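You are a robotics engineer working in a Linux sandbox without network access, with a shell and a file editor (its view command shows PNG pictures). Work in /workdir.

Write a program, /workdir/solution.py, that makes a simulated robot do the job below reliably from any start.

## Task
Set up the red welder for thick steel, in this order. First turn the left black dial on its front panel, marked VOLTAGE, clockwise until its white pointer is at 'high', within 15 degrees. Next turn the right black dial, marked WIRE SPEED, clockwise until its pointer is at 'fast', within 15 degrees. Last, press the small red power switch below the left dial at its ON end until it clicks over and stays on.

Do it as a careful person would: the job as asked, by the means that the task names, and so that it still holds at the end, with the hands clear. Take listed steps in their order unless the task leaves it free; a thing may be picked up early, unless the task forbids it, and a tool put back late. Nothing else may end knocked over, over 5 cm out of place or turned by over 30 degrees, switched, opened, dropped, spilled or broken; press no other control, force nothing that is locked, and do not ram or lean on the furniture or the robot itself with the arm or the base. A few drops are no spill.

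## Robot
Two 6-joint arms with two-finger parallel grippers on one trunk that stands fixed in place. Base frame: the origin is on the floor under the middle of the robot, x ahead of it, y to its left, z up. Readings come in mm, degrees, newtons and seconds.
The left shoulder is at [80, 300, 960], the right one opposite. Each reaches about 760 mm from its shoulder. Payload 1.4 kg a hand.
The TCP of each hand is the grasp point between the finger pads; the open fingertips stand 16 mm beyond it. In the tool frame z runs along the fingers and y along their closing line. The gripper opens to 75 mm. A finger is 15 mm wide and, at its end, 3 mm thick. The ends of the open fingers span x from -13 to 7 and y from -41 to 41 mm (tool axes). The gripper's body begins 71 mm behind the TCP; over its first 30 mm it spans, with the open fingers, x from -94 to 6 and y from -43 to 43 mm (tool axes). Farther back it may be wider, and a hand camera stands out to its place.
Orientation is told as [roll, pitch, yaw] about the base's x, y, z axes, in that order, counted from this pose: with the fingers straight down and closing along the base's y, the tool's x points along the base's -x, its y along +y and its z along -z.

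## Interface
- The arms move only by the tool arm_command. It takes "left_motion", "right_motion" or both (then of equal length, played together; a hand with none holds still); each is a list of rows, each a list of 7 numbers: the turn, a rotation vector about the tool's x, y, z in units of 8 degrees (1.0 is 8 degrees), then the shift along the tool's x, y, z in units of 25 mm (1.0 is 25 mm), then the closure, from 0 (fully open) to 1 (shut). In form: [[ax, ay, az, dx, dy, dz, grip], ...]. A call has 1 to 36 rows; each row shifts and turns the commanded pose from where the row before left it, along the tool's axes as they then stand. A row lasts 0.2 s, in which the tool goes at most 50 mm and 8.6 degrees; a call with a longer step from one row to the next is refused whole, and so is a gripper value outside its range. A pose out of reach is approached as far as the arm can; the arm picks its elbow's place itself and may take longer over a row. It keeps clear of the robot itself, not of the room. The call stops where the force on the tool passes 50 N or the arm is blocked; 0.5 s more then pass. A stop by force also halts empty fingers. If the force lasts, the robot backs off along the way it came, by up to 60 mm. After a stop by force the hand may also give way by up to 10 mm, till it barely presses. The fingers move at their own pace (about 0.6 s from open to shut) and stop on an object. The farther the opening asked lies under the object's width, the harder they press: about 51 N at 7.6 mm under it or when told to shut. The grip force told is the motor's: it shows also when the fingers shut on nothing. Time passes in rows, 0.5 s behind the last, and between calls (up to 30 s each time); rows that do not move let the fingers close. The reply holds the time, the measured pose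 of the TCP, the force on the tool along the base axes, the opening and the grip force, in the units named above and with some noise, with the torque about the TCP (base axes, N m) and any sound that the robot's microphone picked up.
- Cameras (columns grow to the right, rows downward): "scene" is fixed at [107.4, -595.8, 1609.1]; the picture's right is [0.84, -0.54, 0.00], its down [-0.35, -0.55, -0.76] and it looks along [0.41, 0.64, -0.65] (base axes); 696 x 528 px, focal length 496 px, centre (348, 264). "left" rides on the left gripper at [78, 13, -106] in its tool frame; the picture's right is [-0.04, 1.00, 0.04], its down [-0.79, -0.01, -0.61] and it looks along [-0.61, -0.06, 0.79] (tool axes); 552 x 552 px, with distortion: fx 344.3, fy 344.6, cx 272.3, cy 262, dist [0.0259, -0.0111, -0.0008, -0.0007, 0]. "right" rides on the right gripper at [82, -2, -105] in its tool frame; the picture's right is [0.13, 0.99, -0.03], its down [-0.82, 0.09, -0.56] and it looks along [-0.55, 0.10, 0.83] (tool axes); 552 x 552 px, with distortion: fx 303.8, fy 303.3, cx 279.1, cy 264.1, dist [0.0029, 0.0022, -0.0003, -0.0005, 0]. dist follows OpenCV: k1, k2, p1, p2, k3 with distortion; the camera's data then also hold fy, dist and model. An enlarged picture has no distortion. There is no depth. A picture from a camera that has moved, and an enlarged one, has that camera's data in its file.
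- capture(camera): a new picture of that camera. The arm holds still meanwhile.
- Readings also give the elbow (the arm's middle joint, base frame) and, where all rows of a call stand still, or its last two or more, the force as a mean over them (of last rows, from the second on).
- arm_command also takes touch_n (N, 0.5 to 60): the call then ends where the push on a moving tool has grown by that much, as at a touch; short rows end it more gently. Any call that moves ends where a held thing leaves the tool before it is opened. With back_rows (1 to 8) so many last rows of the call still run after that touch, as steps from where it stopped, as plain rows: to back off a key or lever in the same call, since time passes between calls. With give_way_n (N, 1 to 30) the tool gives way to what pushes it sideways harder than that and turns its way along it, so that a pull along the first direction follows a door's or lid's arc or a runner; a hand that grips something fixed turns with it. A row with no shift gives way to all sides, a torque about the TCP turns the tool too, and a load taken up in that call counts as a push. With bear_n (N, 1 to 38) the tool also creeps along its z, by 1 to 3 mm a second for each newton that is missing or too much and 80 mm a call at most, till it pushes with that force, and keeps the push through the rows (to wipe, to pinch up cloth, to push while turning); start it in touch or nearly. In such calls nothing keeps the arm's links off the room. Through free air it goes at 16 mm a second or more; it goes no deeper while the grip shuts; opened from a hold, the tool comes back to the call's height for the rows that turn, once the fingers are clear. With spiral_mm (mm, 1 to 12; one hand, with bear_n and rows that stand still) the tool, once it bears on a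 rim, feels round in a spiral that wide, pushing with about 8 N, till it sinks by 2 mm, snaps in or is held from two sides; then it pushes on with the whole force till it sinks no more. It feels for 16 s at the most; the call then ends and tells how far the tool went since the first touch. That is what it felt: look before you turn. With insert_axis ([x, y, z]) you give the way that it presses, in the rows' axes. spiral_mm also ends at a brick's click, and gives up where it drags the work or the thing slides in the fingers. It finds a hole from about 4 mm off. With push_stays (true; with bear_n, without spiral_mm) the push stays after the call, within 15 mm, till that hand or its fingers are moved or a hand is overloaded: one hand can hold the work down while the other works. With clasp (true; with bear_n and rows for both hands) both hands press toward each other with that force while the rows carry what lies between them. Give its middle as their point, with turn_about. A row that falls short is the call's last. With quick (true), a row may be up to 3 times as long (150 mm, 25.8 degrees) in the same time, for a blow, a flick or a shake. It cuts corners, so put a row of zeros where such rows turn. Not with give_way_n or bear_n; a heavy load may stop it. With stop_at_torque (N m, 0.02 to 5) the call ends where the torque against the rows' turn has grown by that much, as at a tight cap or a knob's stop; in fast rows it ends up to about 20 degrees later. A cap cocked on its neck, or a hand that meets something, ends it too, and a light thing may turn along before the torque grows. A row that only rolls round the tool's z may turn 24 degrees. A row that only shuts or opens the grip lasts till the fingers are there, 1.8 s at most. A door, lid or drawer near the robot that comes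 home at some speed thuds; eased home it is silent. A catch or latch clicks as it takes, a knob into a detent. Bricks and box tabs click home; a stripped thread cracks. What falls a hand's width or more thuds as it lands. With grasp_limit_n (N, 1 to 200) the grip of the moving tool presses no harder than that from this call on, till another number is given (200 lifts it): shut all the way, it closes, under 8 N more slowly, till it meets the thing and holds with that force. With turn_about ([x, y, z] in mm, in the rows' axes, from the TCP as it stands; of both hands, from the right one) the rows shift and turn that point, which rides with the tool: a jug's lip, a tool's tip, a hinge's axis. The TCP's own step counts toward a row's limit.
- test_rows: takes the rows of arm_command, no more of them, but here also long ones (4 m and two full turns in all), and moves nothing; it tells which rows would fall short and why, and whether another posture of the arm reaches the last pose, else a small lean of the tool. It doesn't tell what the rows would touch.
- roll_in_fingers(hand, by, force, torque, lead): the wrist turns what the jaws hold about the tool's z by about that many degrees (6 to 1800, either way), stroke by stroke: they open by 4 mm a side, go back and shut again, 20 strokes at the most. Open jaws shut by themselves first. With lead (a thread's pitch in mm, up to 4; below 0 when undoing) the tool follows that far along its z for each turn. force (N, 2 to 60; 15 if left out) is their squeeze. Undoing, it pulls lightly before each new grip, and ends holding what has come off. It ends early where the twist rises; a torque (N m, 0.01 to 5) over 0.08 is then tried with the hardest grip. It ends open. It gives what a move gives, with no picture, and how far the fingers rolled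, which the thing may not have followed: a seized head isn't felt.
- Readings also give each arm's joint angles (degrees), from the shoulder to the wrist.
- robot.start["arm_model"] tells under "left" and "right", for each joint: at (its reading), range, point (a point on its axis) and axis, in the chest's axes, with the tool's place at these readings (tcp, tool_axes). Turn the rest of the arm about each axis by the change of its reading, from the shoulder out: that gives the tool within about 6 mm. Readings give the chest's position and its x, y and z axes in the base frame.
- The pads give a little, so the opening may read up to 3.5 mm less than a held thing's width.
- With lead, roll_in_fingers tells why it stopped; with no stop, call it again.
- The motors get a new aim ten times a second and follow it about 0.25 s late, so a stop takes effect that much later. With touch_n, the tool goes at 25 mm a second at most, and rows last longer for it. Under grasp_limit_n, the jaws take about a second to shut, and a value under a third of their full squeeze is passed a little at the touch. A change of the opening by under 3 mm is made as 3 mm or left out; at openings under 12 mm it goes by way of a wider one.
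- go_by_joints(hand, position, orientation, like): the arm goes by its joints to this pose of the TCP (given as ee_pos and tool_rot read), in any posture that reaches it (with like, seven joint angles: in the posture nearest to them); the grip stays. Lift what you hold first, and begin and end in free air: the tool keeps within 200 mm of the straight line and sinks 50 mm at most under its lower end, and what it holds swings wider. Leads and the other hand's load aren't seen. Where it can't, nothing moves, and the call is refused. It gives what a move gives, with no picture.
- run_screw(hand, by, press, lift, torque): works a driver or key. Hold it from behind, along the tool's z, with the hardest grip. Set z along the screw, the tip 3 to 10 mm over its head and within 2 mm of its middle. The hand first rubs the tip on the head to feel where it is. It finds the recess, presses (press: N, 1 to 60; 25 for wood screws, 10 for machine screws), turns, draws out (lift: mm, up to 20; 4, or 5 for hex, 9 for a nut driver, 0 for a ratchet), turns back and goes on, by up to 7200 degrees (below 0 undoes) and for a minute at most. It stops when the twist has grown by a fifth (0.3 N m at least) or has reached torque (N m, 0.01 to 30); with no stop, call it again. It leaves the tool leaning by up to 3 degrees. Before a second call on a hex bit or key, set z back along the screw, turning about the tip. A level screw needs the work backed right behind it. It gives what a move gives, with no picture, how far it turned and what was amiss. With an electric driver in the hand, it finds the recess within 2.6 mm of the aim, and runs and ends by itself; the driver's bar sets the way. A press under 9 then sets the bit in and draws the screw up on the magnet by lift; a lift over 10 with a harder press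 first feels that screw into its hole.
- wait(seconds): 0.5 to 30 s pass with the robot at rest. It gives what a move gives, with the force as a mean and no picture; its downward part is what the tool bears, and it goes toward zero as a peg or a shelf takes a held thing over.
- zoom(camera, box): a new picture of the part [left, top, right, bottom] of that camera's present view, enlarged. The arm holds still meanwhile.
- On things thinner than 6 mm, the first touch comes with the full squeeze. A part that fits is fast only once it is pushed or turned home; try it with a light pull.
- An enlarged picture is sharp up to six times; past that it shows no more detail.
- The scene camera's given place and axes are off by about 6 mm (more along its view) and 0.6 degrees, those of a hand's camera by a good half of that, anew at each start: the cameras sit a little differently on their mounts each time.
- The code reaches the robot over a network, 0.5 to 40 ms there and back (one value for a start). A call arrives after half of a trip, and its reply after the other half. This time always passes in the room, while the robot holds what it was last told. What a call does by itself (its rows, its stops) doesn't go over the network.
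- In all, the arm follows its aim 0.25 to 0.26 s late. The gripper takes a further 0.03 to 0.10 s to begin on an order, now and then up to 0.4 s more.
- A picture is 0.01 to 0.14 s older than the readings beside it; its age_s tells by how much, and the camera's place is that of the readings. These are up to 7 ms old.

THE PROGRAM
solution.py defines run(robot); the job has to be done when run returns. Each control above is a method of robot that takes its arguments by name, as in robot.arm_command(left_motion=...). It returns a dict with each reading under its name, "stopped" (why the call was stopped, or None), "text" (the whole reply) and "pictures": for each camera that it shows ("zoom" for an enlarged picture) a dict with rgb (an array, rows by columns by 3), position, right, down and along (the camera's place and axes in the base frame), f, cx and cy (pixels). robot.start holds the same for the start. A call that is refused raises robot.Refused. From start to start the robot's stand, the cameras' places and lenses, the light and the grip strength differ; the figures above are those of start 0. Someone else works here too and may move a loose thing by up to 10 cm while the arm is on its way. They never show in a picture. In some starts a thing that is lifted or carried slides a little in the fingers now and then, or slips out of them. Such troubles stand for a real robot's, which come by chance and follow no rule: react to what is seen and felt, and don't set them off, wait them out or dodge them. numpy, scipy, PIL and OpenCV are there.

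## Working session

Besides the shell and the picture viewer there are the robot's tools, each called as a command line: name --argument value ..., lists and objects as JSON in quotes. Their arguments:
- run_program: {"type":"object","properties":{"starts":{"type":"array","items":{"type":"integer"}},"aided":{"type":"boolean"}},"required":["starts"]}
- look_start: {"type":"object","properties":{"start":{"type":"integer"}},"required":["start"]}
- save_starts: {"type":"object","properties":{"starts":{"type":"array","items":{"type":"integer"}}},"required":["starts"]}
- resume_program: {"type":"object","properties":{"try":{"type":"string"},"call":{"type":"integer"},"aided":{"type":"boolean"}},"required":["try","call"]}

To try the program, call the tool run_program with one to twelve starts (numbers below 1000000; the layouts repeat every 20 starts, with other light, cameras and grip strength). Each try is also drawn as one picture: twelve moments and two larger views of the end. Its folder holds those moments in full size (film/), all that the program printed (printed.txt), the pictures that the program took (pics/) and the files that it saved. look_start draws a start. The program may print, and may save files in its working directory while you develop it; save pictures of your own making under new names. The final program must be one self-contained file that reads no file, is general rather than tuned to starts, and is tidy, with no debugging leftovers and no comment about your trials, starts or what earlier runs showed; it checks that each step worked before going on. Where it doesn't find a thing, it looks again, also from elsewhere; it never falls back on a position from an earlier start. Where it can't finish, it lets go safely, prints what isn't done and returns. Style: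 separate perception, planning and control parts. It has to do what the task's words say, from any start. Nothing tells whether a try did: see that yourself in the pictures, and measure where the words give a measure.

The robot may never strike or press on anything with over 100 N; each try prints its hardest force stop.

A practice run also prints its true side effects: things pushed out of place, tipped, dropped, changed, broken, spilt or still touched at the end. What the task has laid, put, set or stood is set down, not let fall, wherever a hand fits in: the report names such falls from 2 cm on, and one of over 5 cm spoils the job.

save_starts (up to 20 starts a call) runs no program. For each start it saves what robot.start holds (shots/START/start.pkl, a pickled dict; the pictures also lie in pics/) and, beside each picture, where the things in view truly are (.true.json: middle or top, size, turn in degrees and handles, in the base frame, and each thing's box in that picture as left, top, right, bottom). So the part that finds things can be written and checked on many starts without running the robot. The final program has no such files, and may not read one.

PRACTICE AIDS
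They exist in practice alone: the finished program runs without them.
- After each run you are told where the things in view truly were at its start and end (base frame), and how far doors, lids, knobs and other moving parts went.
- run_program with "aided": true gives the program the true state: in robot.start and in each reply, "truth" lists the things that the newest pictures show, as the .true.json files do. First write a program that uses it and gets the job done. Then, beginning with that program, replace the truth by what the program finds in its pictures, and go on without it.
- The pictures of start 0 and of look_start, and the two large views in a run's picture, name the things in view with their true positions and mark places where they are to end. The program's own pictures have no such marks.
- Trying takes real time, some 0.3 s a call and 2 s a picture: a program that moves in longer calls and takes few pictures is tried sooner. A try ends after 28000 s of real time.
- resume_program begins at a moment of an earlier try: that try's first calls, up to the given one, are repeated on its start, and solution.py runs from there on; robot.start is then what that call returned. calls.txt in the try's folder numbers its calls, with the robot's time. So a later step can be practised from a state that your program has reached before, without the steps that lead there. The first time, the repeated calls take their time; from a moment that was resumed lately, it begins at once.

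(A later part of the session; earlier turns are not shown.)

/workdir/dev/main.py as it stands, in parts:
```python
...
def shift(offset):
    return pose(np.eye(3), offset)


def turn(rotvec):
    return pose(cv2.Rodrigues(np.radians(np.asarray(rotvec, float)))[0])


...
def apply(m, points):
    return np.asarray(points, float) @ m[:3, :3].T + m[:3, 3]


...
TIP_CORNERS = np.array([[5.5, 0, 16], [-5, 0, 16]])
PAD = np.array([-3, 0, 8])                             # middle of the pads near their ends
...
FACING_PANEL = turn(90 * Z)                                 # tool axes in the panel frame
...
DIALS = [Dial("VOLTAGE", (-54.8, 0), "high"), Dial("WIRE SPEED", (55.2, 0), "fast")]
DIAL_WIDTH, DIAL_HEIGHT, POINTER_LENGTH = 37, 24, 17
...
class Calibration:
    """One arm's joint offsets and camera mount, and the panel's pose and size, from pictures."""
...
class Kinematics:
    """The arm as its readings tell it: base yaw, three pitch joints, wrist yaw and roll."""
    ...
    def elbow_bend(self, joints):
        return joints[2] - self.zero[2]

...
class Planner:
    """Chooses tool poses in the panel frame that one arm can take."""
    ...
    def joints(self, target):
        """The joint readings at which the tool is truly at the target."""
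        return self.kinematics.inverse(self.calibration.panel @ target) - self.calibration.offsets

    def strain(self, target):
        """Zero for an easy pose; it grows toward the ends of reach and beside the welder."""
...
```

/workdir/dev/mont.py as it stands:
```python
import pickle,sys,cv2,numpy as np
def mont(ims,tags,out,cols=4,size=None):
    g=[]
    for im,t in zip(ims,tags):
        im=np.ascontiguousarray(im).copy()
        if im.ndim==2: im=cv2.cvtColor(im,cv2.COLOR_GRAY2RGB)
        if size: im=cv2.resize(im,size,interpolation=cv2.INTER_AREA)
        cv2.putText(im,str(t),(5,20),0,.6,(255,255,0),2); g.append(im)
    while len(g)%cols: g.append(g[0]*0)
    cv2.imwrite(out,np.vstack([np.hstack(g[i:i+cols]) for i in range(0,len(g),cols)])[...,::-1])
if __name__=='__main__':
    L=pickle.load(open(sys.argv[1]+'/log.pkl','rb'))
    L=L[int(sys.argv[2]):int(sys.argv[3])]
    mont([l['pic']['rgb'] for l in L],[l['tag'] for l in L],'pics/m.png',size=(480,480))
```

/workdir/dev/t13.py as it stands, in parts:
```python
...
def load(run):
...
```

```bash
cd /workdir && grep -E "PLAN|turn_dial|LOOK" runs/025_start45/log.txt | cut -c1-260 | sed -n 8,140p
```

```text
   PLAN l VOLTAGE 120.5 cost 16.49 start [ 14.  -38.3  38.3] sweep 25 depth 12.0 tip [-53.1  -2.1 -16. ]
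   PLAN r VOLTAGE 120.5 None
24  LOOK l 10 s 1.060 dq [-0.   0.1 -0.1 -1.  -0.7  5.2] mnt [-4.5 -0.1  1.7] corr [-1.5 -1.  -2.1] ptr [-31.3, 40.9] lamp None {'volt': -30.0, 'wire': 40.0, 'weld': -12.0} cpu 0.1
28 76.6 set_dial/turn_dial/set_grip l tip [-56.9  -2.6 -14.8] lag [  2.4  -3.3 -10.5] -0.2 F [4.3, -1.6, 1.8] Mx 0.0 op 39.6 15.1 el 17.5 
29 77.7 turn_dial/sweep/relax l tip [-57.4  -3.4 -14.8] lag [ 0.  -0.6 -0.8] 0.1 F [9.3, -3.3, 0.9] Mx 0.0 op 39.6 14.9 el 17.7 
30 79.6 set_dial/turn_dial/sweep l tip [-58.   -4.  -13.5] lag [-1.3 -2.2  0.5] 1.2 F [14.1, -5.7, 1.9] Mx -0.18 op 39.3 14.2 el 23.2 
31 80.3 turn_dial/sweep/relax l tip [-58.2  -3.7 -13.2] lag [-0.2 -0.2  0.4] 0.4 F [9.8, -3.8, 2.4] Mx 0.01 op 39.3 13.0 el 23.1 
32 81.6 set_dial/turn_dial/set_grip l tip [-57.9  -1.6 -13. ] lag [-0.5  0.2  2.6] 0.3 F [4.1, -1.4, 0.5] Mx -0.04 op 75.0 0.2 el 23.5 
33 83.3 set_dial/turn_dial/withdraw l tip [-58.1   6.2 -51.9] lag [-4.  -0.5  7.9] 0.3 F [9.1, -2.8, 0.8] Mx 0.0 op 75.0 0.0 el 59.3 
34  LOOK l 15 s 1.060 dq [-0.   0.1 -0.1 -1.  -0.7  5.2] mnt [-4.5 -0.1  1.7] corr [-3.7  0.3 -0. ] ptr [-22.7, 39.5] lamp False {'volt': -21.7, 'wire': 40.0, 'weld': -12.0} cpu 0.1
   PLAN l VOLTAGE 112.9 cost 16.49 start [ 14.  -38.3  38.3] sweep 25 depth 12.0 tip [-53.1  -2.1 -16. ]
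   PLAN r VOLTAGE 112.9 None
37  LOOK l 9 s 1.060 dq [-0.   0.1 -0.1 -1.  -0.7  5.2] mnt [-4.5 -0.1  1.7] corr [-0.6 -1.2 -2.2] ptr [-21.8, 40.4] lamp None {'volt': -21.7, 'wire': 40.0, 'weld': -12.0} cpu 0.1
41 93.0 set_dial/turn_dial/set_grip l tip [-56.7   0.8 -15. ] lag [ 2.4 -2.9 -6.8] -0.2 F [8.3, -3.4, 3.1] Mx -0.03 op 38.9 15.5 el 22.5 
42 93.7 turn_dial/sweep/relax l tip [-56.3  -0.1 -15.2] lag [ 0.3  0.5 -0.9] 0.0 F [-1.8, 0.1, -2.7] Mx 0.16 op 38.9 15.2 el 21.7 
43 95.6 set_dial/turn_dial/sweep l tip [-58.8  -0.2 -13.5] lag [-1.6 -2.6  0.8] 0.8 F [14.4, -5.8, 1.9] Mx -0.15 op 38.0 15.2 el 27.6 
44 96.3 turn_dial/sweep/relax l tip [-59.9   0.2 -13.1] lag [-0.4 -1.2  0.3] -0.3 F [4.9, -1.9, 1.0] Mx 0.03 op 38.0 15.5 el 27.3 {'heard': 'click'}
45 97.6 set_dial/turn_dial/set_grip l tip [-59.9   0.3 -13.1] lag [-0.4 -1.2  0.4] -0.2 F [-0.7, 0.2, 0.5] Mx 0.05 op 75.0 0.1 el 27.3 
46 99.3 set_dial/turn_dial/withdraw l tip [-59.5  10.9 -51.1] lag [-4.7  0.3 10.9] 0.3 F [9.2, -3.7, 1.3] Mx 0.0 op 75.0 0.1 el 60.2 
47  LOOK l 15 s 1.060 dq [-0.   0.1 -0.1 -1.  -0.7  5.2] mnt [-4.5 -0.1  1.7] corr [-3.9 -0.2  0.1] ptr [0.7, 40.7] lamp False {'volt': 0.4, 'wire': 40.0, 'weld': -12.0} cpu 0.1
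   PLAN l VOLTAGE 89.5 cost 15.49 start [ 14.  -38.3  38.3] sweep 25 depth 12.0 tip [-53.1  -2.1 -16. ]
   PLAN r VOLTAGE 89.5 None
50  LOOK l 10 s 1.060 dq [-0.   0.1 -0.1 -1.  -0.7  5.2] mnt [-4.5 -0.1  1.7] corr [-0.9 -0.3 -2.7] ptr [0.3, 40.4] lamp None {'volt': 0.4, 'wire': 40.0, 'weld': -12.0} cpu 0.1
54 109.0 set_dial/turn_dial/set_grip l tip [-58.1   6.8 -11.5] lag [-0.8 -4.   0.4] -0.2 F [-5.1, 1.8, -0.7] Mx 0.05 op 38.9 15.1 el 15.3 
55 110.1 turn_dial/sweep/relax l tip [-59.7   0.8 -13.2] lag [ 1.7 -1.7 -6.4] -0.3 F [9.9, -2.9, 2.8] Mx -0.11 op 38.2 10.9 el 19.7 
56 112.1 set_dial/turn_dial/sweep l tip [-62.2   1.9 -11.9] lag [-1.2 -2.8  3.5] 0.5 F [-15.7, 6.6, -4.8] Mx -0.11 op 35.4 15.8 el 24.7 
57 112.8 turn_dial/sweep/relax l tip [-63.    1.8 -11.4] lag [-0.5 -0.9 -0.2] -0.0 F [-4.1, 2.0, -1.5] Mx 0.02 op 35.4 15.4 el 24.7 
58 114.1 set_dial/turn_dial/set_grip l tip [-62.7   5.7 -10.7] lag [-1.3 -0.6  3.9] 0.0 F [4.3, -1.6, 0.9] Mx 0.01 op 75.0 0.0 el 25.5 
59 115.8 set_dial/turn_dial/withdraw l tip [-62.9  13.5 -52.6] lag [-3.2 -0.3  8. ] 0.4 F [8.8, -2.7, 0.8] Mx -0.01 op 75.0 0.1 el 61.4 
60  LOOK l 15 s 1.060 dq [-0.   0.1 -0.1 -1.  -0.7  5.2] mnt [-4.5 -0.1  1.7] corr [-3.9  0.5 -0.2] ptr [22.5, 39.7] lamp False {'volt': 21.9, 'wire': 40.0, 'weld': -12.0} cpu 0.1
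   PLAN l VOLTAGE 67.7 cost 14.49 start [ 14.  -38.3  38.3] sweep 25 depth 12.0 tip [-53.1  -2.1 -16. ]
   PLAN r VOLTAGE 67.7 None
63  LOOK l 9 s 1.060 dq [-0.   0.1 -0.1 -1.  -0.7  5.2] mnt [-4.5 -0.1  1.7] corr [-1.1 -0.7 -1.9] ptr [22.0, 40.5] lamp None {'volt': 21.9, 'wire': 40.0, 'weld': -12.0} cpu 0.1
67 125.7 set_dial/turn_dial/set_grip l tip [-58.2   1.  -13.6] lag [ 1.  -4.6 -6.4] -0.2 F [3.5, -1.1, 0.2] Mx -0.03 op 38.2 15.4 el 18.5 
68 126.5 turn_dial/sweep/relax l tip [-58.7   1.1 -13.4] lag [-0.1 -0.5 -0. ] 0.0 F [1.6, -0.3, 2.4] Mx -0.15 op 38.2 16.0 el 19.4 
69 128.5 set_dial/turn_dial/sweep l tip [-60.9   0.7 -11.6] lag [-1.8 -2.   1.7] 1.1 F [10.5, -3.9, 1.5] Mx -0.27 op 36.8 15.0 el 26.3 
70 129.3 turn_dial/sweep/relax l tip [-61.4   1.4 -11.1] lag [-0.5 -0.6  0.9] 0.2 F [5.1, -1.9, 1.8] Mx -0.08 op 36.8 16.2 el 26.6 
71 130.8 set_dial/turn_dial/set_grip l tip [-62.2   1.4 -10.9] lag [-0.7 -1.3  0.9] 0.1 F [4.8, -1.6, 0.6] Mx 0.01 op 74.8 0.0 el 26.8 
72 132.5 set_dial/turn_dial/withdraw l tip [-62.4  10.6 -51.7] lag [-4.1 -0.4  9.4] 0.3 F [8.7, -2.3, -0.3] Mx 0.03 op 74.8 0.1 el 61.3 
73  LOOK l 16 s 1.060 dq [-0.   0.1 -0.1 -1.  -0.7  5.2] mnt [-4.5 -0.1  1.7] corr [-3.8  0.5 -0.1] ptr [29.3, 40.4] lamp False {'volt': 28.4, 'wire': 40.0, 'weld': -12.0} cpu 0.1
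   PLAN l VOLTAGE 60.9 cost 14.49 start [ 14.  -38.3  38.3] sweep 25 depth 12.0 tip [-53.1  -2.1 -16. ]
   PLAN r VOLTAGE 60.9 None
76  LOOK l 9 s 1.060 dq [-0.   0.1 -0.1 -1.  -0.7  5.2] mnt [-4.5 -0.1  1.7] corr [-1.3 -0.8 -1.9] ptr [29.5, 40.6] lamp None {'volt': 28.4, 'wire': 40.0, 'weld': -12.0} cpu 0.1
80 141.6 set_dial/turn_dial/set_grip l tip [-58.6   1.6 -13. ] lag [ 0.6 -4.1 -5.4] -0.4 F [2.1, -0.2, 0.1] Mx -0.04 op 38.2 21.2 el 19.0 
81 142.3 turn_dial/sweep/relax l tip [-58.9   3.3 -12.4] lag [-0.6 -0.1  1.9] 0.5 F [-4.9, 2.1, -5.2] Mx 0.12 op 38.2 21.3 el 17.0 
82 144.3 set_dial/turn_dial/sweep l tip [-62.5   0.7 -10.8] lag [-1.5 -2.6 -0.5] 1.0 F [15.7, -5.8, 2.5] Mx -0.06 op 36.1 19.7 el 25.5 
83 145.0 turn_dial/sweep/relax l tip [-63.    1.2 -10.5] lag [-0.3 -0.5  0.6] 0.0 F [7.4, -3.1, 1.8] Mx -0.02 op 36.1 19.6 el 25.6 
84 146.3 set_dial/turn_dial/set_grip l tip [-62.8   0.7 -10.7] lag [-0.1 -0.4  0.1] 0.1 F [1.4, -0.2, 0.6] Mx -0.04 op 75.0 0.1 el 25.5 
85 148.0 set_dial/turn_dial/withdraw l tip [-63.4   8.6 -51.5] lag [-4.2 -0.7  8.1] 0.3 F [7.2, -2.4, 0.8] Mx -0.01 op 75.0 0.1 el 60.9 
86  LOOK l 16 s 1.060 dq [-0.   0.1 -0.1 -1.  -0.7  5.2] mnt [-4.5 -0.1  1.7] corr [-4.   0.5 -0. ] ptr [33.3, 39.9] lamp False {'volt': 32.8, 'wire': 40.0, 'weld': -12.0} cpu 0.1
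   PLAN l VOLTAGE 56.8 cost 14.49 start [ 14.  -38.3  38.3] sweep 25 depth 12.0 tip [-53.1  -2.1 -16. ]
   PLAN r VOLTAGE 56.8 None
89  LOOK l 10 s 1.060 dq [-0.   0.1 -0.1 -1.  -0.7  5.2] mnt [-4.5 -0.1  1.7] corr [-0.3 -0.3 -2.3] ptr [33.2, 40.4] lamp None {'volt': 32.8, 'wire': 40.0, 'weld': -12.0} cpu 0.1
93 155.7 set_dial/turn_dial/withdraw l tip [-52.5  13.3 -52.2] lag [-3.5  0.2  9.3] 0.4 F [9.4, -4.2, -0.5] Mx 0.02 op 75.0 0.0 el 58.6 
94  LOOK l 12 s 1.060 dq [-0.   0.1 -0.1 -1.  -0.7  5.2] mnt [-4.5 -0.1  1.7] corr [-4.2 -0.   0.2] ptr [33.3, None] lamp None {'volt': 32.8, 'wire': 40.0, 'weld': -12.0} cpu 0.1
   PLAN l VOLTAGE 56.9 cost 14.49 start [ 14.  -38.3  38.3] sweep 25 depth 12.0 tip [-53.1  -2.1 -16. ]
   PLAN r VOLTAGE 56.9 None
97  LOOK l 8 s 1.060 dq [-0.   0.1 -0.1 -1.  -0.7  5.2] mnt [-4.5 -0.1  1.7] corr [-0.8 -0.8 -2.5] ptr [34.5, 40.1] lamp None {'volt': 32.8, 'wire': 40.0, 'weld': -12.0} cpu 0.1
101 163.8 set_dial/turn_dial/set_grip l tip [-58.7   2.3 -12.8] lag [ 1.  -5.4 -6.3] -0.4 F [3.7, -2.2, 1.2] Mx -0.11 op 37.7 25.9 el 18.1 
102 164.7 turn_dial/sweep/relax l tip [-59.9   2.  -12.3] lag [-0.4 -1.5 -0.5] -0.5 F [9.7, -3.8, 5.1] Mx -0.13 op 37.7 25.2 el 19.9 
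103 166.6 set_dial/turn_dial/sweep l tip [-63.6   1.6 -10.4] lag [-1.8 -3.3  2.1] 0.4 F [-8.7, 3.9, -3.6] Mx -0.13 op 34.5 25.3 el 24.0 
104 167.3 turn_dial/sweep/relax l tip [-64.6   2.3  -9.9] lag [-0.5 -1.1  0.9] 0.4 F [3.9, -2.1, 2.0] Mx -0.01 op 34.5 24.9 el 25.1 
105 168.8 set_dial/turn_dial/set_grip l tip [-64.2   2.8 -10.1] lag [-0.3 -0.7  1.3] 0.4 F [2.8, -1.3, 0.6] Mx -0.07 op 74.5 0.1 el 25.1 
106 170.7 set_dial/turn_dial/withdraw l tip [-64.3  14.2 -51.1] lag [-4.7 -0.3 11.6] 0.3 F [7.9, -3.2, 0.2] Mx 0.0 op 74.5 0.0 el 61.3 
107  LOOK l 15 s 1.060 dq [-0.   0.1 -0.1 -1.  -0.7  5.2] mnt [-4.5 -0.1  1.7] corr [-3.6  0.6 -0.1] ptr [58.4, 39.5] lamp False {'volt': 57.0, 'wire': 40.0, 'weld': -12.0} cpu 0.1
   PLAN l VOLTAGE 31.8 cost 13.49 start [ 14.  -38.3  38.3] sweep 25 depth 12.0 tip [-53.1  -2.1 -16. ]
   PLAN r VOLTAGE 31.8 None
110  LOOK l 9 s 1.060 dq [-0.   0.1 -0.1 -1.  -0.7  5.2] mnt [-4.5 -0.1  1.7] corr [-1.1  0.8 -1.9] ptr [58.2, 40.4] lamp None {'volt': 57.0, 'wire': 40.0, 'weld': -12.0} cpu 0.1
114 178.6 set_dial/turn_dial/withdraw l tip [-52.6  14.8 -51.9] lag [-3.8 -1.  10.7] 0.1 F [-0.8, 0.2, -0.7] Mx 0.03 op 74.5 0.1 el 58.4 
115  LOOK l 11 s 1.060 dq [-0.   0.1 -0.1 -1.  -0.7  5.2] mnt [-4.5 -0.1  1.7] corr [-3.7 -0.2 -0.1] ptr [58.1, None] lamp None {'volt': 57.0, 'wire': 40.0, 'weld': -12.0} cpu 0.1
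   PLAN l VOLTAGE 32.0 cost 13.49 start [ 14.  -38.3  38.3] sweep 25 depth 12.0 tip [-53.1  -2.1 -16. ]
   PLAN r VOLTAGE 32.0 None
118  LOOK l 8 s 1.060 dq [-0.   0.1 -0.1 -1.  -0.7  5.2] mnt [-4.5 -0.1  1.7] corr [-0.6 -0.8 -2.1] ptr [58.9, 40.1] lamp None {'volt': 57.0, 'wire': 40.0, 'weld': -12.0} cpu 0.1
122 186.3 set_dial/turn_dial/set_grip l tip [-58.6   2.6 -13.2] lag [ 1.8 -4.7 -5.6] -0.5 F [-3.4, 1.6, -0.2] Mx -0.11 op 37.0 31.7 el 21.1 
123 187.0 turn_dial/sweep/relax l tip [-59.7   1.8 -13.2] lag [ 0.  -1.1 -0.8] -0.2 F [19.1, -7.7, 6.6] Mx -0.12 op 37.0 31.9 el 22.5 
124 188.9 set_dial/turn_dial/sweep l tip [-63.5   2.  -11.3] lag [-1.9 -3.6  2.8] 1.8 F [18.1, -6.5, 2.6] Mx -0.2 op 35.2 30.2 el 28.0 
125 189.6 turn_dial/sweep/relax l tip [-64.7   2.7 -10.7] lag [-0.6 -1.3  0.9] 0.6 F [19.3, -7.6, 6.1] Mx -0.14 op 35.2 30.3 el 28.5 
126 190.9 set_dial/turn_dial/set_grip l tip [-63.7  13.8  -8.9] lag [-2.4 -0.2 12.4] 0.8 F [7.5, -3.0, 1.1] Mx -0.08 op 75.0 0.0 el 30.0 
127 192.8 set_dial/turn_dial/withdraw l tip [-64.   25.2 -52.5] lag [-3.1 -0.4 11.6] 0.2 F [10.6, -3.0, 0.6] Mx 0.07 op 75.0 0.1 el 64.3 
128  LOOK l 17 s 1.060 dq [-0.   0.1 -0.1 -1.  -0.7  5.2] mnt [-4.5 -0.1  1.7] corr [-3.9  0.9 -0. ] ptr [68.0, 40.0] lamp False {'volt': 66.2, 'wire': 40.0, 'weld': -12.0} cpu 0.1
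```

```bash
cd /workdir && awk '$1>=47 && $1<=86' runs/025_start6525/log.txt | cut -c1-300; echo; awk '$1>=47 && $1<=73' runs/025_start412345/log.txt | cut -c1-300
```

```text
47  LOOK l 16 s 1.057 dq [ 0.   0.1 -0.1 -1.2 -0.9  5.4] mnt [-6.3 -0.4  4.8] corr [-2.8  1.   0. ] ptr [-0.5, 40.3] lamp False {'volt': 0.0, 'wire': 40.0, 'weld': -12.0} cpu 0.1
48 105.0 approach/go/travel l tip [-54.6  -5.  -73.9] lag [-0.5 -1.7 -2.9] -0.5 F [1.4, 0.6, 0.0] Mx 0.07 op 74.8 0.1 el 66.0 
49 105.7 approach/go/travel l tip [-51.7  -8.3 -61.1] lag [ 5.9  1.4 -6.4] -0.3 F [-13.6, 5.5, -1.3] Mx -0.04 op 74.8 0.1 el 58.3 
50  LOOK l 9 s 1.057 dq [ 0.   0.1 -0.1 -1.2 -0.9  5.4] mnt [-6.3 -0.4  4.8] corr [ 0.2 -0.4 -2.3] ptr [0.4, 40.3] lamp None {'volt': 0.0, 'wire': 40.0, 'weld': -12.0} cpu 0.1
51 107.2 approach/<genexpr>/slide l tip [-54.3  -3.2 -34. ] lag [ 3.4  0.1 -8. ] -0.1 F [-11.8, 4.6, -1.7] Mx 0.05 op 74.8 0.1 el 42.6 
52 108.1 approach/<genexpr>/slide l tip [-52.   -5.1 -25.3] lag [  3.6   1.2 -11.1] -0.2 F [-9.0, 4.3, -1.1] Mx 0.0 op 74.8 0.0 el 32.3 
53 109.1 approach/<genexpr>/slide l tip [-52.7   0.3 -16.8] lag [ 2.9  1.5 -8.7] -0.5 F [-4.7, 1.1, -0.6] Mx 0.02 op 74.8 0.1 el 19.2 
54 113.1 set_dial/turn_dial/set_grip l tip [-59.5   2.5 -13.9] lag [-0.2 -5.4 -6. ] -0.4 F [5.4, -0.5, -0.1] Mx -0.01 op 36.2 15.9 el 18.1 
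55 114.5 turn_dial/sweep/relax l tip [-61.7   9.6 -11. ] lag [-2.9 -2.2  7.5] 0.1 F [-8.7, 3.9, -2.6] Mx 0.03 op 35.6 15.2 el 16.5 
56 117.0 set_dial/turn_dial/sweep l tip [-70.6  11.6  -6.7] lag [-4.5 -5.   8.4] 9.5 F [-4.3, 1.4, -0.8] Mx -0.01 op 8.0 7.6 el 28.0 {'stopped': 'stopped in row 4 (left hand): the held thing left the tool; the commanded pose is now the measured one', 'stopped in row 4 (left hand)': 'the held thing l
57 117.8 turn_dial/sweep/relax l tip [-69.   14.3  -7.1] lag [0.4 1.7 2.8] 0.1 F [-18.9, 8.1, -3.2] Mx -0.09 op 0.0 40.1 el 28.5 
58 118.8 set_dial/turn_dial/set_grip l tip [-87.6  -6.7  -8.9] lag [  2.2 -17.3 -18.2] -1.2 F [-8.9, 3.1, -2.1] Mx 0.68 op 67.2 0.1 el 29.7 {'stopped': 'stopped in row 1 (left hand): the force on the tool passed its limit at 78 N (the readings are from after the stop); the commanded pose is now the 
59 120.8 set_dial/turn_dial/withdraw l tip [-84.    5.4 -50.7] lag [-5.3  3.5 12.5] 0.2 F [7.8, -2.4, 0.7] Mx 0.01 op 75.0 0.1 el 63.3 {'stops so far': '1, the hardest at 78 N'}
60  LOOK l 15 s 1.057 dq [ 0.   0.1 -0.1 -1.2 -0.9  5.4] mnt [-6.3 -0.4  4.8] corr [-3.   1.1 -0.3] ptr [-0.0, None] lamp False {'volt': 0.2, 'wire': 40.0, 'weld': -12.0} cpu 0.1
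61 122.4 approach/go/travel l tip [-50.   10.  -68.9] lag [-5.4  3.  12.4] -0.9 F [11.7, -5.1, -0.1] Mx 0.08 op 75.0 0.0 el 65.1 {'stops so far': '1, the hardest at 78 N'}
62 123.3 approach/go/travel l tip [-49.1 -11.1 -60.9] lag [ 5.7  4.1 -9.4] -0.5 F [-9.4, 4.8, 0.1] Mx 0.04 op 75.0 0.1 el 56.8 {'stops so far': '1, the hardest at 78 N'}
63  LOOK l 9 s 1.057 dq [ 0.   0.1 -0.1 -1.2 -0.9  5.4] mnt [-6.3 -0.4  4.8] corr [-0.1 -1.9 -2.5] ptr [0.4, 40.6] lamp None {'volt': 0.2, 'wire': 40.0, 'weld': -12.0} cpu 0.1
64 124.7 approach/<genexpr>/slide l tip [-53.7   1.9 -34.4] lag [ 3.5  3.3 -5.5] -0.7 F [-13.7, 5.1, -1.8] Mx -0.02 op 75.0 0.1 el 44.1 {'stops so far': '1, the hardest at 78 N'}
65 125.7 approach/<genexpr>/slide l tip [-52.6  -3.  -25.3] lag [ 3.8  3.8 -6.5] -0.5 F [-5.8, 2.4, 0.6] Mx 0.06 op 75.0 0.1 el 33.5 {'stops so far': '1, the hardest at 78 N'}
66 126.6 approach/<genexpr>/slide l tip [-52.2   0.8 -16.6] lag [ 3.   4.7 -3.5] -0.3 F [-4.1, 0.3, -0.2] Mx 0.02 op 75.0 0.0 el 17.5 {'stops so far': '1, the hardest at 78 N'}
67 129.6 set_dial/turn_dial/set_grip l tip [-55.9  -4.6 -17.3] lag [ 3.5  0.8 -8.8] -0.7 F [6.5, -2.2, 2.8] Mx 0.02 op 40.4 20.9 el 18.4 {'stops so far': '1, the hardest at 78 N'}
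68 130.6 turn_dial/sweep/relax l tip [-54.8  -3.  -16.9] lag [-0.3  1.1  1.5] -0.1 F [-12.2, 5.5, -3.0] Mx 0.08 op 40.4 20.5 el 18.3 {'stops so far': '1, the hardest at 78 N'}
69 132.6 set_dial/turn_dial/sweep l tip [-56.4  -4.5 -15.7] lag [-1.3 -3.1 -1.5] 1.0 F [4.2, -0.2, -1.3] Mx -0.15 op 39.0 18.1 el 22.6 {'stops so far': '1, the hardest at 78 N'}
70 133.3 turn_dial/sweep/relax l tip [-56.8  -4.3 -15.5] lag [-0.1 -0.4 -0.1] -0.0 F [-13.9, 6.4, -1.9] Mx -0.02 op 38.8 20.1 el 21.0 {'stops so far': '1, the hardest at 78 N'}
71 134.7 set_dial/turn_dial/set_grip l tip [-57.1  -6.5 -15.6] lag [ 0.1 -0.6 -2.4] -0.1 F [-4.9, 2.9, -0.7] Mx -0.04 op 74.8 0.0 el 20.3 {'stops so far': '1, the hardest at 78 N'}
72 136.4 set_dial/turn_dial/withdraw l tip [-55.    1.9 -52.5] lag [-3.5  2.   8.7] 0.4 F [8.1, -2.4, 1.3] Mx 0.0 op 74.8 0.0 el 56.9 {'heard': 'click', 'stops so far': '1, the hardest at 78 N'}
73  LOOK l 16 s 1.057 dq [ 0.   0.1 -0.1 -1.2 -0.9  5.4] mnt [-6.3 -0.4  4.8] corr [-3.   1.2  0.2] ptr [1.0, 40.3] lamp False {'volt': 0.9, 'wire': 40.0, 'weld': -12.0} cpu 0.1
74 138.5 approach/go/travel l tip [-52.3  -5.3 -74.1] lag [-0.3  0.7 -3.3] -1.0 F [2.2, -1.3, 1.0] Mx 0.08 op 74.8 0.0 el 65.5 {'stops so far': '1, the hardest at 78 N'}
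75 139.3 approach/go/travel l tip [-47.7  -7.  -59.2] lag [ 4.   5.6 -5. ] -0.3 F [-13.2, 5.3, -1.5] Mx 0.01 op 74.8 0.0 el 56.6 {'stops so far': '1, the hardest at 78 N'}
76  LOOK l 9 s 1.057 dq [ 0.   0.1 -0.1 -1.2 -0.9  5.4] mnt [-6.3 -0.4  4.8] corr [ 0.2  0.2 -2. ] ptr [0.9, 40.7] lamp None {'volt': 0.9, 'wire': 40.0, 'weld': -12.0} cpu 0.1
77 140.7 approach/<genexpr>/slide l tip [-55.4  -2.2 -35.8] lag [ 3.4  3.1 -5.3] -0.4 F [1.0, -0.4, 0.3] Mx 0.04 op 74.8 0.0 el 44.8 {'stops so far': '1, the hardest at 78 N'}
78 141.7 approach/<genexpr>/slide l tip [-51.1  -3.5 -25.4] lag [ 3.8  5.  -6.7] -0.5 F [-12.2, 5.1, -0.7] Mx -0.02 op 74.8 0.0 el 32.5 {'stops so far': '1, the hardest at 78 N'}
79 142.6 approach/<genexpr>/slide l tip [-52.5   0.1 -17.6] lag [ 3.8  5.5 -4.4] -0.7 F [-7.2, 2.2, 0.0] Mx -0.01 op 74.8 0.1 el 21.9 {'stops so far': '1, the hardest at 78 N'}
80 145.6 set_dial/turn_dial/set_grip l tip [-59.2   4.3 -13.8] lag [ 0.  -1.3  0.2] -0.7 F [4.8, -1.3, 1.4] Mx 0.04 op 35.6 25.8 el 21.2 {'stops so far': '1, the hardest at 78 N'}
81 146.6 turn_dial/sweep/relax l tip [-59.7   3.6 -14.6] lag [ 0.8 -0.3 -0.4] -0.2 F [7.5, -2.1, 0.3] Mx 0.03 op 35.6 26.7 el 19.2 {'stops so far': '1, the hardest at 78 N'}
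82 149.3 set_dial/turn_dial/sweep l tip [-71.2  11.9  -6.7] lag [ -7.8 -10.1  12.8] 6.8 F [-7.4, 3.0, -2.1] Mx -0.04 op 0.0 6.5 el 28.9 {'stopped': 'stopped in row 5 (left hand): the held thing left the tool; the commanded pose is now the measured one', 'stops so far': '1, the hardest at 78 N', 'sto
83 150.1 turn_dial/sweep/relax l tip [-71.4  11.8  -6.6] lag [-0.1 -0.3 -0.1] -0.0 F [-4.7, 3.1, -2.1] Mx -0.03 op 0.0 5.8 el 28.9 {'stops so far': '1, the hardest at 78 N'}
84 151.5 set_dial/turn_dial/set_grip l tip [-89.2 -11.8 -10.4] lag [  4.  -18.2 -23.8] -1.2 F [-2.0, 1.1, -1.4] Mx 0.38 op 74.4 0.2 el 30.5 {'stopped': 'stopped in row 1 (left hand): the force on the tool passed its limit at 75 N (the readings are from after the stop); the commanded pose is now the 
85 153.4 set_dial/turn_dial/withdraw l tip [-87.6   1.6 -53.5] lag [-2.5  1.6 13.9] 0.5 F [7.6, -3.6, -0.1] Mx -0.01 op 74.8 0.2 el 64.6 {'stops so far': '2, the hardest at 78 N'}
86  LOOK l 15 s 1.057 dq [ 0.   0.1 -0.1 -1.2 -0.9  5.4] mnt [-6.3 -0.4  4.8] corr [-2.7  0.6 -0.3] ptr [-0.3, None] lamp False {'volt': 0.1, 'wire': 40.0, 'weld': -12.0} cpu 0.1

47  LOOK l 16 s 1.053 dq [-0.   0.1 -0.  -1.4 -0.8  4.8] mnt [-0.8  0.1 -0.9] corr [-3.9  1.7  0.4] ptr [17.7, 39.5] lamp False {'volt': 17.4, 'wire': 40.0, 'weld': -12.0} cpu 0.1
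48 102.0 approach/go/travel l tip [-55.5  -6.4 -73.1] lag [-1.3 -2.5 -4.5] -0.7 F [-3.7, 1.4, 1.6] Mx 0.1 op 75.1 0.1 el 65.1 
49 102.8 approach/go/travel l tip [-51.   -6.3 -59.3] lag [ 4.1  2.4 -4.3] -0.4 F [-10.7, 4.9, -2.8] Mx -0.01 op 75.1 0.1 el 57.2 
50  LOOK l 9 s 1.053 dq [-0.   0.1 -0.  -1.4 -0.8  4.8] mnt [-0.8  0.1 -0.9] corr [-0.7  0.3 -1.4] ptr [18.2, 40.7] lamp None {'volt': 17.4, 'wire': 40.0, 'weld': -12.0} cpu 0.1
51 104.3 approach/<genexpr>/slide l tip [-54.8  -4.  -35.6] lag [ 3.3  0.6 -6.5] -0.3 F [4.8, -3.1, 1.2] Mx -0.02 op 75.1 0.0 el 43.8 
52 105.2 approach/<genexpr>/slide l tip [-53.5  -4.8 -24.9] lag [ 3.1  0.2 -9.4] -0.2 F [-9.2, 3.3, -0.5] Mx 0.01 op 75.1 0.2 el 32.4 
53 106.1 approach/<genexpr>/slide l tip [-52.    1.1 -16.5] lag [ 2.2  1.3 -6.3] -0.2 F [-6.3, 1.5, -0.1] Mx 0.01 op 75.1 0.1 el 19.2 
54 109.7 set_dial/turn_dial/set_grip l tip [-58.3   2.5 -12.9] lag [-1.4 -5.3 -4.7] -0.5 F [3.4, -2.1, 1.6] Mx -0.06 op 39.1 14.3 el 15.7 {'heard': 'click'}
55 110.4 turn_dial/sweep/relax l tip [-62.3  -6.5 -14.6] lag [ 1.7 -4.  -9.3] -0.2 F [-12.1, 3.6, -1.0] Mx 0.04 op 39.1 14.2 el 16.2 
56 112.8 set_dial/turn_dial/sweep l tip [-61.1   0.5 -10.9] lag [-3.7 -2.4  9.7] 0.5 F [-1.3, 0.3, -1.6] Mx -0.06 op 38.3 14.5 el 16.6 
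57 113.8 turn_dial/sweep/relax l tip [-63.    1.7 -10.3] lag [-0.4 -1.8  1.1] -0.0 F [-15.0, 4.8, -2.8] Mx -0.36 op 38.3 14.5 el 16.7 
58 114.6 set_dial/turn_dial/set_grip l tip [-58.2  19.9 -10.6] lag [ 0.6  3.3 18.9] 1.8 F [-9.7, 3.0, 0.4] Mx -0.26 op 70.9 0.0 el 16.2 {'stopped': 'stopped in row 1 (left hand): the force on the tool passed its limit at 98 N (the readings are from after the stop); the commanded pose is now the meas
59 116.3 set_dial/turn_dial/withdraw l tip [-60.7  23.4 -52. ] lag [-4.7 -2.8  4.2] -0.2 F [9.3, -3.1, 1.9] Mx 0.0 op 74.5 0.1 el 60.2 {'stops so far': '1, the hardest at 98 N'}
60  LOOK l 17 s 1.053 dq [-0.   0.1 -0.  -1.4 -0.8  4.8] mnt [-0.8  0.1 -0.9] corr [-3.7  1.1  0.3] ptr [22.3, 40.3] lamp False {'volt': 22.0, 'wire': 40.0, 'weld': -12.0} cpu 0.1
61 118.5 approach/go/travel l tip [-59.3 -13.8 -75.4] lag [  0.2  -6.7 -11.7] -0.4 F [0.9, 0.1, 1.7] Mx 0.07 op 74.5 0.0 el 65.5 {'stops so far': '1, the hardest at 98 N'}
62 119.4 approach/go/travel l tip [-54.4  -8.5 -58.2] lag [ 2.1 -1.5 -6.2] -0.2 F [-13.8, 5.2, -1.6] Mx -0.05 op 74.5 0.0 el 56.7 {'stops so far': '1, the hardest at 98 N'}
63  LOOK l 9 s 1.053 dq [-0.   0.1 -0.  -1.4 -0.8  4.8] mnt [-0.8  0.1 -0.9] corr [-0.3  0.3 -1.6] ptr [23.1, 39.6] lamp None {'volt': 22.0, 'wire': 40.0, 'weld': -12.0} cpu 0.1
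64 120.8 approach/<genexpr>/slide l tip [-53.5  -4.4 -37.2] lag [ 2.4 -1.2 -9.6] -0.2 F [-9.5, 3.5, -1.5] Mx -0.03 op 74.5 0.1 el 44.4 {'stops so far': '1, the hardest at 98 N'}
65 122.0 approach/<genexpr>/slide l tip [-53.   -4.7 -24.8] lag [  2.   -0.6 -13. ] -0.3 F [-12.1, 4.5, -0.8] Mx -0.01 op 74.5 0.1 el 32.3 {'stops so far': '1, the hardest at 98 N'}
66 123.0 approach/<genexpr>/slide l tip [-52.3   0.5 -17. ] lag [  1.5   0.5 -10.8] -0.3 F [-8.7, 2.9, 0.0] Mx 0.0 op 74.5 0.0 el 19.8 {'stops so far': '1, the hardest at 98 N'}
67 127.5 set_dial/turn_dial/set_grip l tip [-61.2   6.  -11.7] lag [-3.7 -8.6 -5.1] -0.4 F [-6.2, 3.3, 0.8] Mx -0.05 op 33.7 15.7 el 20.4 {'stops so far': '1, the hardest at 98 N'}
68 129.3 turn_dial/sweep/relax l tip [-68.4  -1.3 -15.4] lag [ 3.1 -6.9 -6.2] 0.7 F [-18.5, 6.3, -6.3] Mx 0.28 op 31.1 14.9 el 16.0 {'left hand out of reach, approached as far as the arm can': 'row 2 (row 2: the arm is stretched; short by 5.0 mm and 1.0 degrees)', 'stops so far': '1, the hardest at 
69 132.0 set_dial/turn_dial/sweep l tip [-66.9   5.1  -7.9] lag [-7.3 -0.3 11.8] 2.8 F [-6.7, 3.6, -1.0] Mx 0.2 op 29.0 15.6 el 23.4 {'stopped': 'stopped in row 7 (left hand): the force on the tool passed its limit at 78 N (the readings are from after the stop); the commanded pose is now the measure
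70 134.1 turn_dial/sweep/relax l tip [-74.1  12.   -5.1] lag [-2.7 -7.4  7.4] -0.4 F [-6.5, 2.1, -1.8] Mx 0.06 op 0.0 40.4 el 28.4 {'stopped': 'stopped in row 1 (left hand): the held thing left the tool; the commanded pose is now the measured one', 'stops so far': '2, the hardest at 98 N', 'stopped 
71 135.6 set_dial/turn_dial/set_grip l tip [-87.6 -16.1  -8.5] lag [  3.6 -13.7 -28.6] -1.4 F [-10.4, 6.1, -0.5] Mx 0.42 op 74.2 0.1 el 27.8 {'stops so far': '2, the hardest at 98 N'}
72 137.7 set_dial/turn_dial/withdraw l tip [-85.5  -6.9 -51.6] lag [-4.6  2.1  9.3] 0.7 F [7.5, -2.4, 0.7] Mx -0.01 op 74.5 0.1 el 62.3 {'stops so far': '2, the hardest at 98 N'}
73  LOOK l 15 s 1.053 dq [-0.   0.1 -0.  -1.4 -0.8  4.8] mnt [-0.8  0.1 -0.9] corr [-3.5  1.4  0.1] ptr [38.0, None] lamp False {'volt': 37.7, 'wire': 40.0, 'weld': -12.0} cpu 0.1
```

```bash
cd /workdir && diff dev/main_v4.py dev/main.py; ls runs/025_start45 runs/025_start45/film; cat shots/5/pics/*scene*.true.json | head -80
```

```text
377a378
> Stroke = namedtuple("Stroke", "cost face start sweep")      # start: the tool's pose at the grip
381,390d381
< class Stroke(namedtuple("Stroke", "cost face grip start sweep")):
<     """A grip on a dial's face, rolled about the dial's axis from start on by sweep."""
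< 
<     def at(self, roll):
<         return self.face @ turn(roll * Z) @ self.grip
< 
<     def roll_of(self, tool):
<         return difference(self.face, tool @ inv(self.grip))[2]
< 
< 
546c537,538
<                         options.append(Stroke(cost, face, grip, middle - sweep / 2, sweep))
---
>                         start = face @ turn((middle - sweep / 2) * Z) @ grip
>                         options.append(Stroke(cost, face, start, sweep))
573a566
> LIGHT_GRIP = 16            # N; the pads then slide before the arm can wrench at a dial
624c617
<     def set_grip(self, grip):
---
>     def set_grip(self, grip, force=LIGHT_GRIP):
626c619
<         self.follow([self.command] * 3)
---
>         self.follow([self.command] * 3, grasp_limit_n=force)
679,687c672,682
<         """Roll the gripped dial through the stroke, unless it keeps resisting."""
<         roll, end = stroke.start, stroke.start + stroke.sweep
<         for _ in range(3):
<             rolls = np.linspace(roll, end, int(abs(end - roll) / 5) + 2)
<             first, *rest = (self.command_for(stroke.at(r)) for r in rolls)
<             if (self.follow(straight_path(self.command, first, 8))
<                     and self.follow(rest, stop_at_torque=TWIST_LIMIT)):
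<                 break
<             roll = stroke.roll_of(self.where())
---
>         """Roll the gripped dial about its axis, stopping if it resists.
> 
>         The roll starts from wherever the hand has settled: a stretched arm is so stiff along
>         its length that even a small correction would load the dial heavily.
>         """
>         self.relax()
>         held = inv(stroke.face) @ self.where()
>         rolls = np.linspace(0, stroke.sweep, int(abs(stroke.sweep) / 4) + 2)[1:]
>         self.follow([self.command_for(stroke.face @ turn(roll * Z) @ held) for roll in rolls],
>                     stop_at_torque=TWIST_LIMIT)
>         self.relax()
837c832,833
<         missing, idle_strokes = self.missing_turn(dial), 0
---
>         """Turn the dial stroke by stroke, gripping harder whenever it hardly followed."""
>         missing, poor_strokes = self.missing_turn(dial), 0
839c835
<             if idle_strokes == 6:
---
>             if poor_strokes == 6:
841c837,838
<             self.turn_dial(self.choose(partial(Planner.stroke, dial=dial, angle=missing)))
---
>             stroke = self.choose(partial(Planner.stroke, dial=dial, angle=missing))
>             self.turn_dial(stroke, LIGHT_GRIP + 3 * poor_strokes)
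843c840
<             idle_strokes += abs(missing) > abs(before) - 4
---
>             poor_strokes += abs(before) - abs(missing) < abs(stroke.sweep) / 2
845c842
<     def turn_dial(self, stroke):
---
>     def turn_dial(self, stroke, force):
848,849c845,846
<         if arm.approach(stroke.at(stroke.start), tolerance=6):
<             arm.set_grip(SHUT)
---
>         if arm.approach(stroke.start, tolerance=6):
>             arm.set_grip(SHUT, force)
852d848
<                 arm.relax()
runs/025_start45:
calls.txt
film
film.png
log.pkl
log.txt
pics
printed.txt
solution.py

runs/025_start45/film:
00_0s.png
01_22s.png
02_52s.png
03_66s.png
04_77s.png
05_94s.png
06_105s.png
07_126s.png
08_142s.png
09_159s.png
10_189s.png
11_199s.png
{"time_s": 0.0, "things": [{"name": "voltage dial", "centre": [756.0, 15.0, 1191.0], "handles": [[756.0, 15.0, 1191.0]], "moves": "turns", "axis": [1.0, 0.0, 0.0], "pivot": [771.0, 15.0, 1191.0], "now": -30.0, "shut_open": [-90.0, 90.0], "box": [474, 257, 507, 291]}, {"name": "wire speed dial", "centre": [757.0, -102.0, 1191.0], "handles": [[756.0, -102.0, 1191.0]], "moves": "turns", "axis": [1.0, 0.0, 0.0], "pivot": [771.0, -102.0, 1191.0], "now": 40.0, "shut_open": [-120.0, 120.0], "box": [527, 304, 564, 341]}, {"name": "welder power switch", "centre": [764.0, 20.0, 1090.0], "handles": [[760.0, 20.0, 1089.0]], "moves": "turns", "axis": [0.0, 1.0, 0.0], "pivot": [767.0, 20.0, 1090.0], "now": -12.0, "shut_open": [-12.0, 12.0], "box": [475, 314, 489, 337]}, {"name": "earth lead", "centre": [473.0, 139.0, 726.0], "corners": [[728.0, 20.0, 995.0], [616.0, 258.0, 954.0], [429.0, 251.0, 771.0], [434.0, 45.0, 846.0]], "top_z": 995.0, "box": [232, 327, 459, 528]}, {"name": "magnetic earth clamp", "centre": [652.0, 258.0, 967.0], "size": [59.0, 72.0, 70.0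], "yaw": -90.0, "tilt": 0, "foot_top_z": [932.0, 1002.0], "box": [325, 297, 363, 342]}]}
```

```bash
cd /workdir && cat dev/data.py | head -40; cat > dev/reach5.py <<'EOF'
import sys,pickle,numpy as np
sys.path.insert(0,'dev')
from main import *
np.set_printoptions(precision=1,suppress=True,linewidth=220)
st=pickle.load(open('shots/5/start.pkl','rb'))
K=Kinematics(st,'left')
print(K.points,K.links,K.wrist,K.limits)
for run in ('025_start45','025_start412345','025_start300005'):
    L=pickle.load(open(f'runs/{run}/log.pkl','rb'))
    l=[x for x in L if x['kind']=='look' and x['hand']=='left'][-1]
    C=Calibration(K,l['mount']); C.panel=l['base']; C.scale=l['scale']; C.offsets=l['offsets']
    P=Planner(K,C)
    face = shift(C.scale * np.array([*DIALS[0].centre, -DIAL_HEIGHT])) @ FACING_PANEL
    print(run, apply(C.panel@face,[0,0,0]))
    rolls=np.arange(10,111,10)
    print('      ',rolls)
    for depth in (12,10.5):
      for lean in (-20,-25,-30,-35,-40):
        grip = turn(lean * Y) @ shift(-PAD)
        grip = shift((depth - apply(grip, TIP_CORNERS)[:, 2].max()) * Z) @ grip
        print(depth,lean,np.array([K.elbow_bend(P.joints(face@turn(r*Z)@grip)) for r in rolls]),np.array([P.strain(face@turn(r*Z)@grip) for r in rolls]))
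print(K.zero)
EOF
python3 dev/reach5.py
```

```text
import sys, pickle, glob, json, numpy as np, cv2
sys.path.insert(0,'dev')
from main import *
from mont import mont
from PIL import Image
np.set_printoptions(precision=2,suppress=True,linewidth=200)
def looks(pattern):
    for run in sorted(glob.glob(f'runs/{pattern}')):
        try: L=[l for l in pickle.load(open(run+'/log.pkl','rb')) if l['kind']=='look']
        except FileNotFoundError: continue
        F=sorted(glob.glob(run+'/pics/*.png'))[3:]
        if len(F)!=len(L): print('skip',run,len(F),len(L)); continue
        for l,f in zip(L,F):
            j=json.load(open(f[:-4]+'.json')); j['rgb']=np.array(Image.open(f).convert('RGB'))
            l['view']=View(j); l['tag']=f"{run.split('start')[1]}:{l['n']}"; l['run']=run
            yield l
[[  60.   300.   919.1]
 [  80.   300.   960. ]
 [ 116.8  300.2 1221.4]
 [ 349.5  301.  1124. ]
 [ 388.6  301.1 1049.8]
 [ 348.9  300.7 1014.7]] [264.  252.3  74. ] [ -44.     0.  -166.3] [[-148.  173.]
 [ -88.  118.]
 [   2.  175.]
 [ -88.   88.]
 [   2.  178.]
 [-118.  118.]]
025_start45 [ 749.2   11.1 1191.5]
       [ 10  20  30  40  50  60  70  80  90 100 110]
12 -20 [0.1 0.1 0.1 0.1 0.1 0.1 0.1 0.1 0.1 0.1 0.1] [inf inf inf inf inf inf inf inf inf inf inf]
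12 -25 [0.1 0.1 0.1 0.1 0.1 0.1 0.1 0.1 0.1 0.1 0.1] [inf inf inf inf inf inf inf inf inf inf inf]
12 -30 [0.1 0.1 0.1 0.1 2.2 0.1 0.1 0.1 0.1 0.1 0.1] [inf inf inf inf inf inf inf inf inf inf inf]
12 -35 [ 0.1  0.1  0.1 10.5 13.7 12.7  4.2  0.1  0.1  0.1  0.1] [inf inf inf 5.5 5.5 6.4 inf inf inf inf inf]
12 -40 [ 0.1  0.1  0.1 11.4 16.  15.9 10.5  0.1  0.1  0.1  0.1] [inf inf inf 5.4 5.2 5.8 7.5 inf inf inf inf]
10.5 -20 [0.1 0.1 0.1 0.1 0.1 0.1 0.1 0.1 0.1 0.1 0.1] [inf inf inf inf inf inf inf inf inf inf inf]
10.5 -25 [0.1 0.1 0.1 0.1 0.1 0.1 0.1 0.1 0.1 0.1 0.1] [inf inf inf inf inf inf inf inf inf inf inf]
10.5 -30 [0.1 0.1 0.1 5.7 8.4 5.2 0.1 0.1 0.1 0.1 0.1] [inf inf inf inf inf inf inf inf inf inf inf]
10.5 -35 [ 0.1  0.1  2.9 13.3 15.9 15.   9.1  0.1  0.1  0.1  0.1] [inf inf inf 4.8 5.1 5.9 inf inf inf inf inf]
10.5 -40 [ 0.1  0.1  0.1 14.1 17.9 17.9 13.3  0.1  0.1  0.1  0.1] [inf inf inf 4.8 4.8 5.5 6.9 inf inf inf inf]
025_start412345 [ 750.3    9.7 1191.3]
       [ 10  20  30  40  50  60  70  80  90 100 110]
12 -20 [0. 0. 0. 0. 0. 0. 0. 0. 0. 0. 0.] [inf inf inf inf inf inf inf inf inf inf inf]
12 -25 [0. 0. 0. 0. 0. 0. 0. 0. 0. 0. 0.] [inf inf inf inf inf inf inf inf inf inf inf]
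12 -30 [0. 0. 0. 0. 0. 0. 0. 0. 0. 0. 0.] [inf inf inf inf inf inf inf inf inf inf inf]
12 -35 [ 0.   0.   0.   6.  10.7  9.4  0.   0.   0.   0.   0. ] [inf inf inf inf 6.5 inf inf inf inf inf inf]
12 -40 [ 0.   0.   0.   7.5 13.4 13.4  6.2  0.   0.   0.   0. ] [inf inf inf inf 6.  6.7 inf inf inf inf inf]
10.5 -20 [0. 0. 0. 0. 0. 0. 0. 0. 0. 0. 0.] [inf inf inf inf inf inf inf inf inf inf inf]
10.5 -25 [0. 0. 0. 0. 0. 0. 0. 0. 0. 0. 0.] [inf inf inf inf inf inf inf inf inf inf inf]
10.5 -30 [0.  0.  0.  0.  0.7 0.  0.  0.  0.  0.  0. ] [inf inf inf inf inf inf inf inf inf inf inf]
10.5 -35 [ 0.   0.   0.  10.1 13.4 12.4  3.6  0.   0.   0.   0. ] [inf inf inf 5.8 5.9 6.7 inf inf inf inf inf]
10.5 -40 [ 0.   0.   0.  11.1 15.7 15.7 10.2  0.   0.   0.   0. ] [inf inf inf 5.7 5.5 6.2 7.9 inf inf inf inf]
025_start300005 [ 747.2    9.8 1192.6]
       [ 10  20  30  40  50  60  70  80  90 100 110]
12 -20 [0.1 0.1 0.1 0.1 0.1 0.1 0.1 0.1 0.1 0.1 0.1] [inf inf inf inf inf inf inf inf inf inf inf]
12 -25 [0.1 0.1 0.1 0.1 0.1 0.1 0.1 0.1 0.1 0.1 0.1] [inf inf inf inf inf inf inf inf inf inf inf]
12 -30 [0.1 0.1 0.1 3.5 7.  2.1 0.1 0.1 0.1 0.1 0.1] [inf inf inf inf inf inf inf inf inf inf inf]
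12 -35 [ 0.1  0.1  0.1 12.5 15.2 14.2  7.7  0.1  0.1  0.1  0.1] [inf inf inf 5.7 5.9 6.7 inf inf inf inf inf]
12 -40 [ 0.1  0.1  0.1 13.4 17.3 17.2 12.3  0.1  0.1  0.1  0.1] [inf inf inf 5.6 5.6 6.2 7.6 inf inf inf inf]
10.5 -20 [0.1 0.1 0.1 0.1 0.1 0.1 0.1 0.1 0.1 0.1 0.1] [inf inf inf inf inf inf inf inf inf inf inf]
10.5 -25 [0.1 0.1 0.1 0.1 0.1 0.1 0.1 0.1 0.1 0.1 0.1] [inf inf inf inf inf inf inf inf inf inf inf]
10.5 -30 [ 0.1  0.1  0.1  8.8 10.7  8.3  0.1  0.1  0.1  0.1  0.1] [inf inf inf inf 6.7 inf inf inf inf inf inf]
10.5 -35 [ 0.1  0.1  7.5 14.9 17.2 16.4 11.2  0.1  0.1  0.1  0.1] [inf inf inf 5.2 5.5 6.2 7.8 inf inf inf inf]
10.5 -40 [ 0.1  0.1  4.4 15.7 19.2 19.1 14.8  0.1  0.1  0.1  0.1] [inf inf inf 5.1 5.2 5.9 7.1 inf inf inf inf]
[  0.    0.   13.8 -13.8  90.    0. ]
```

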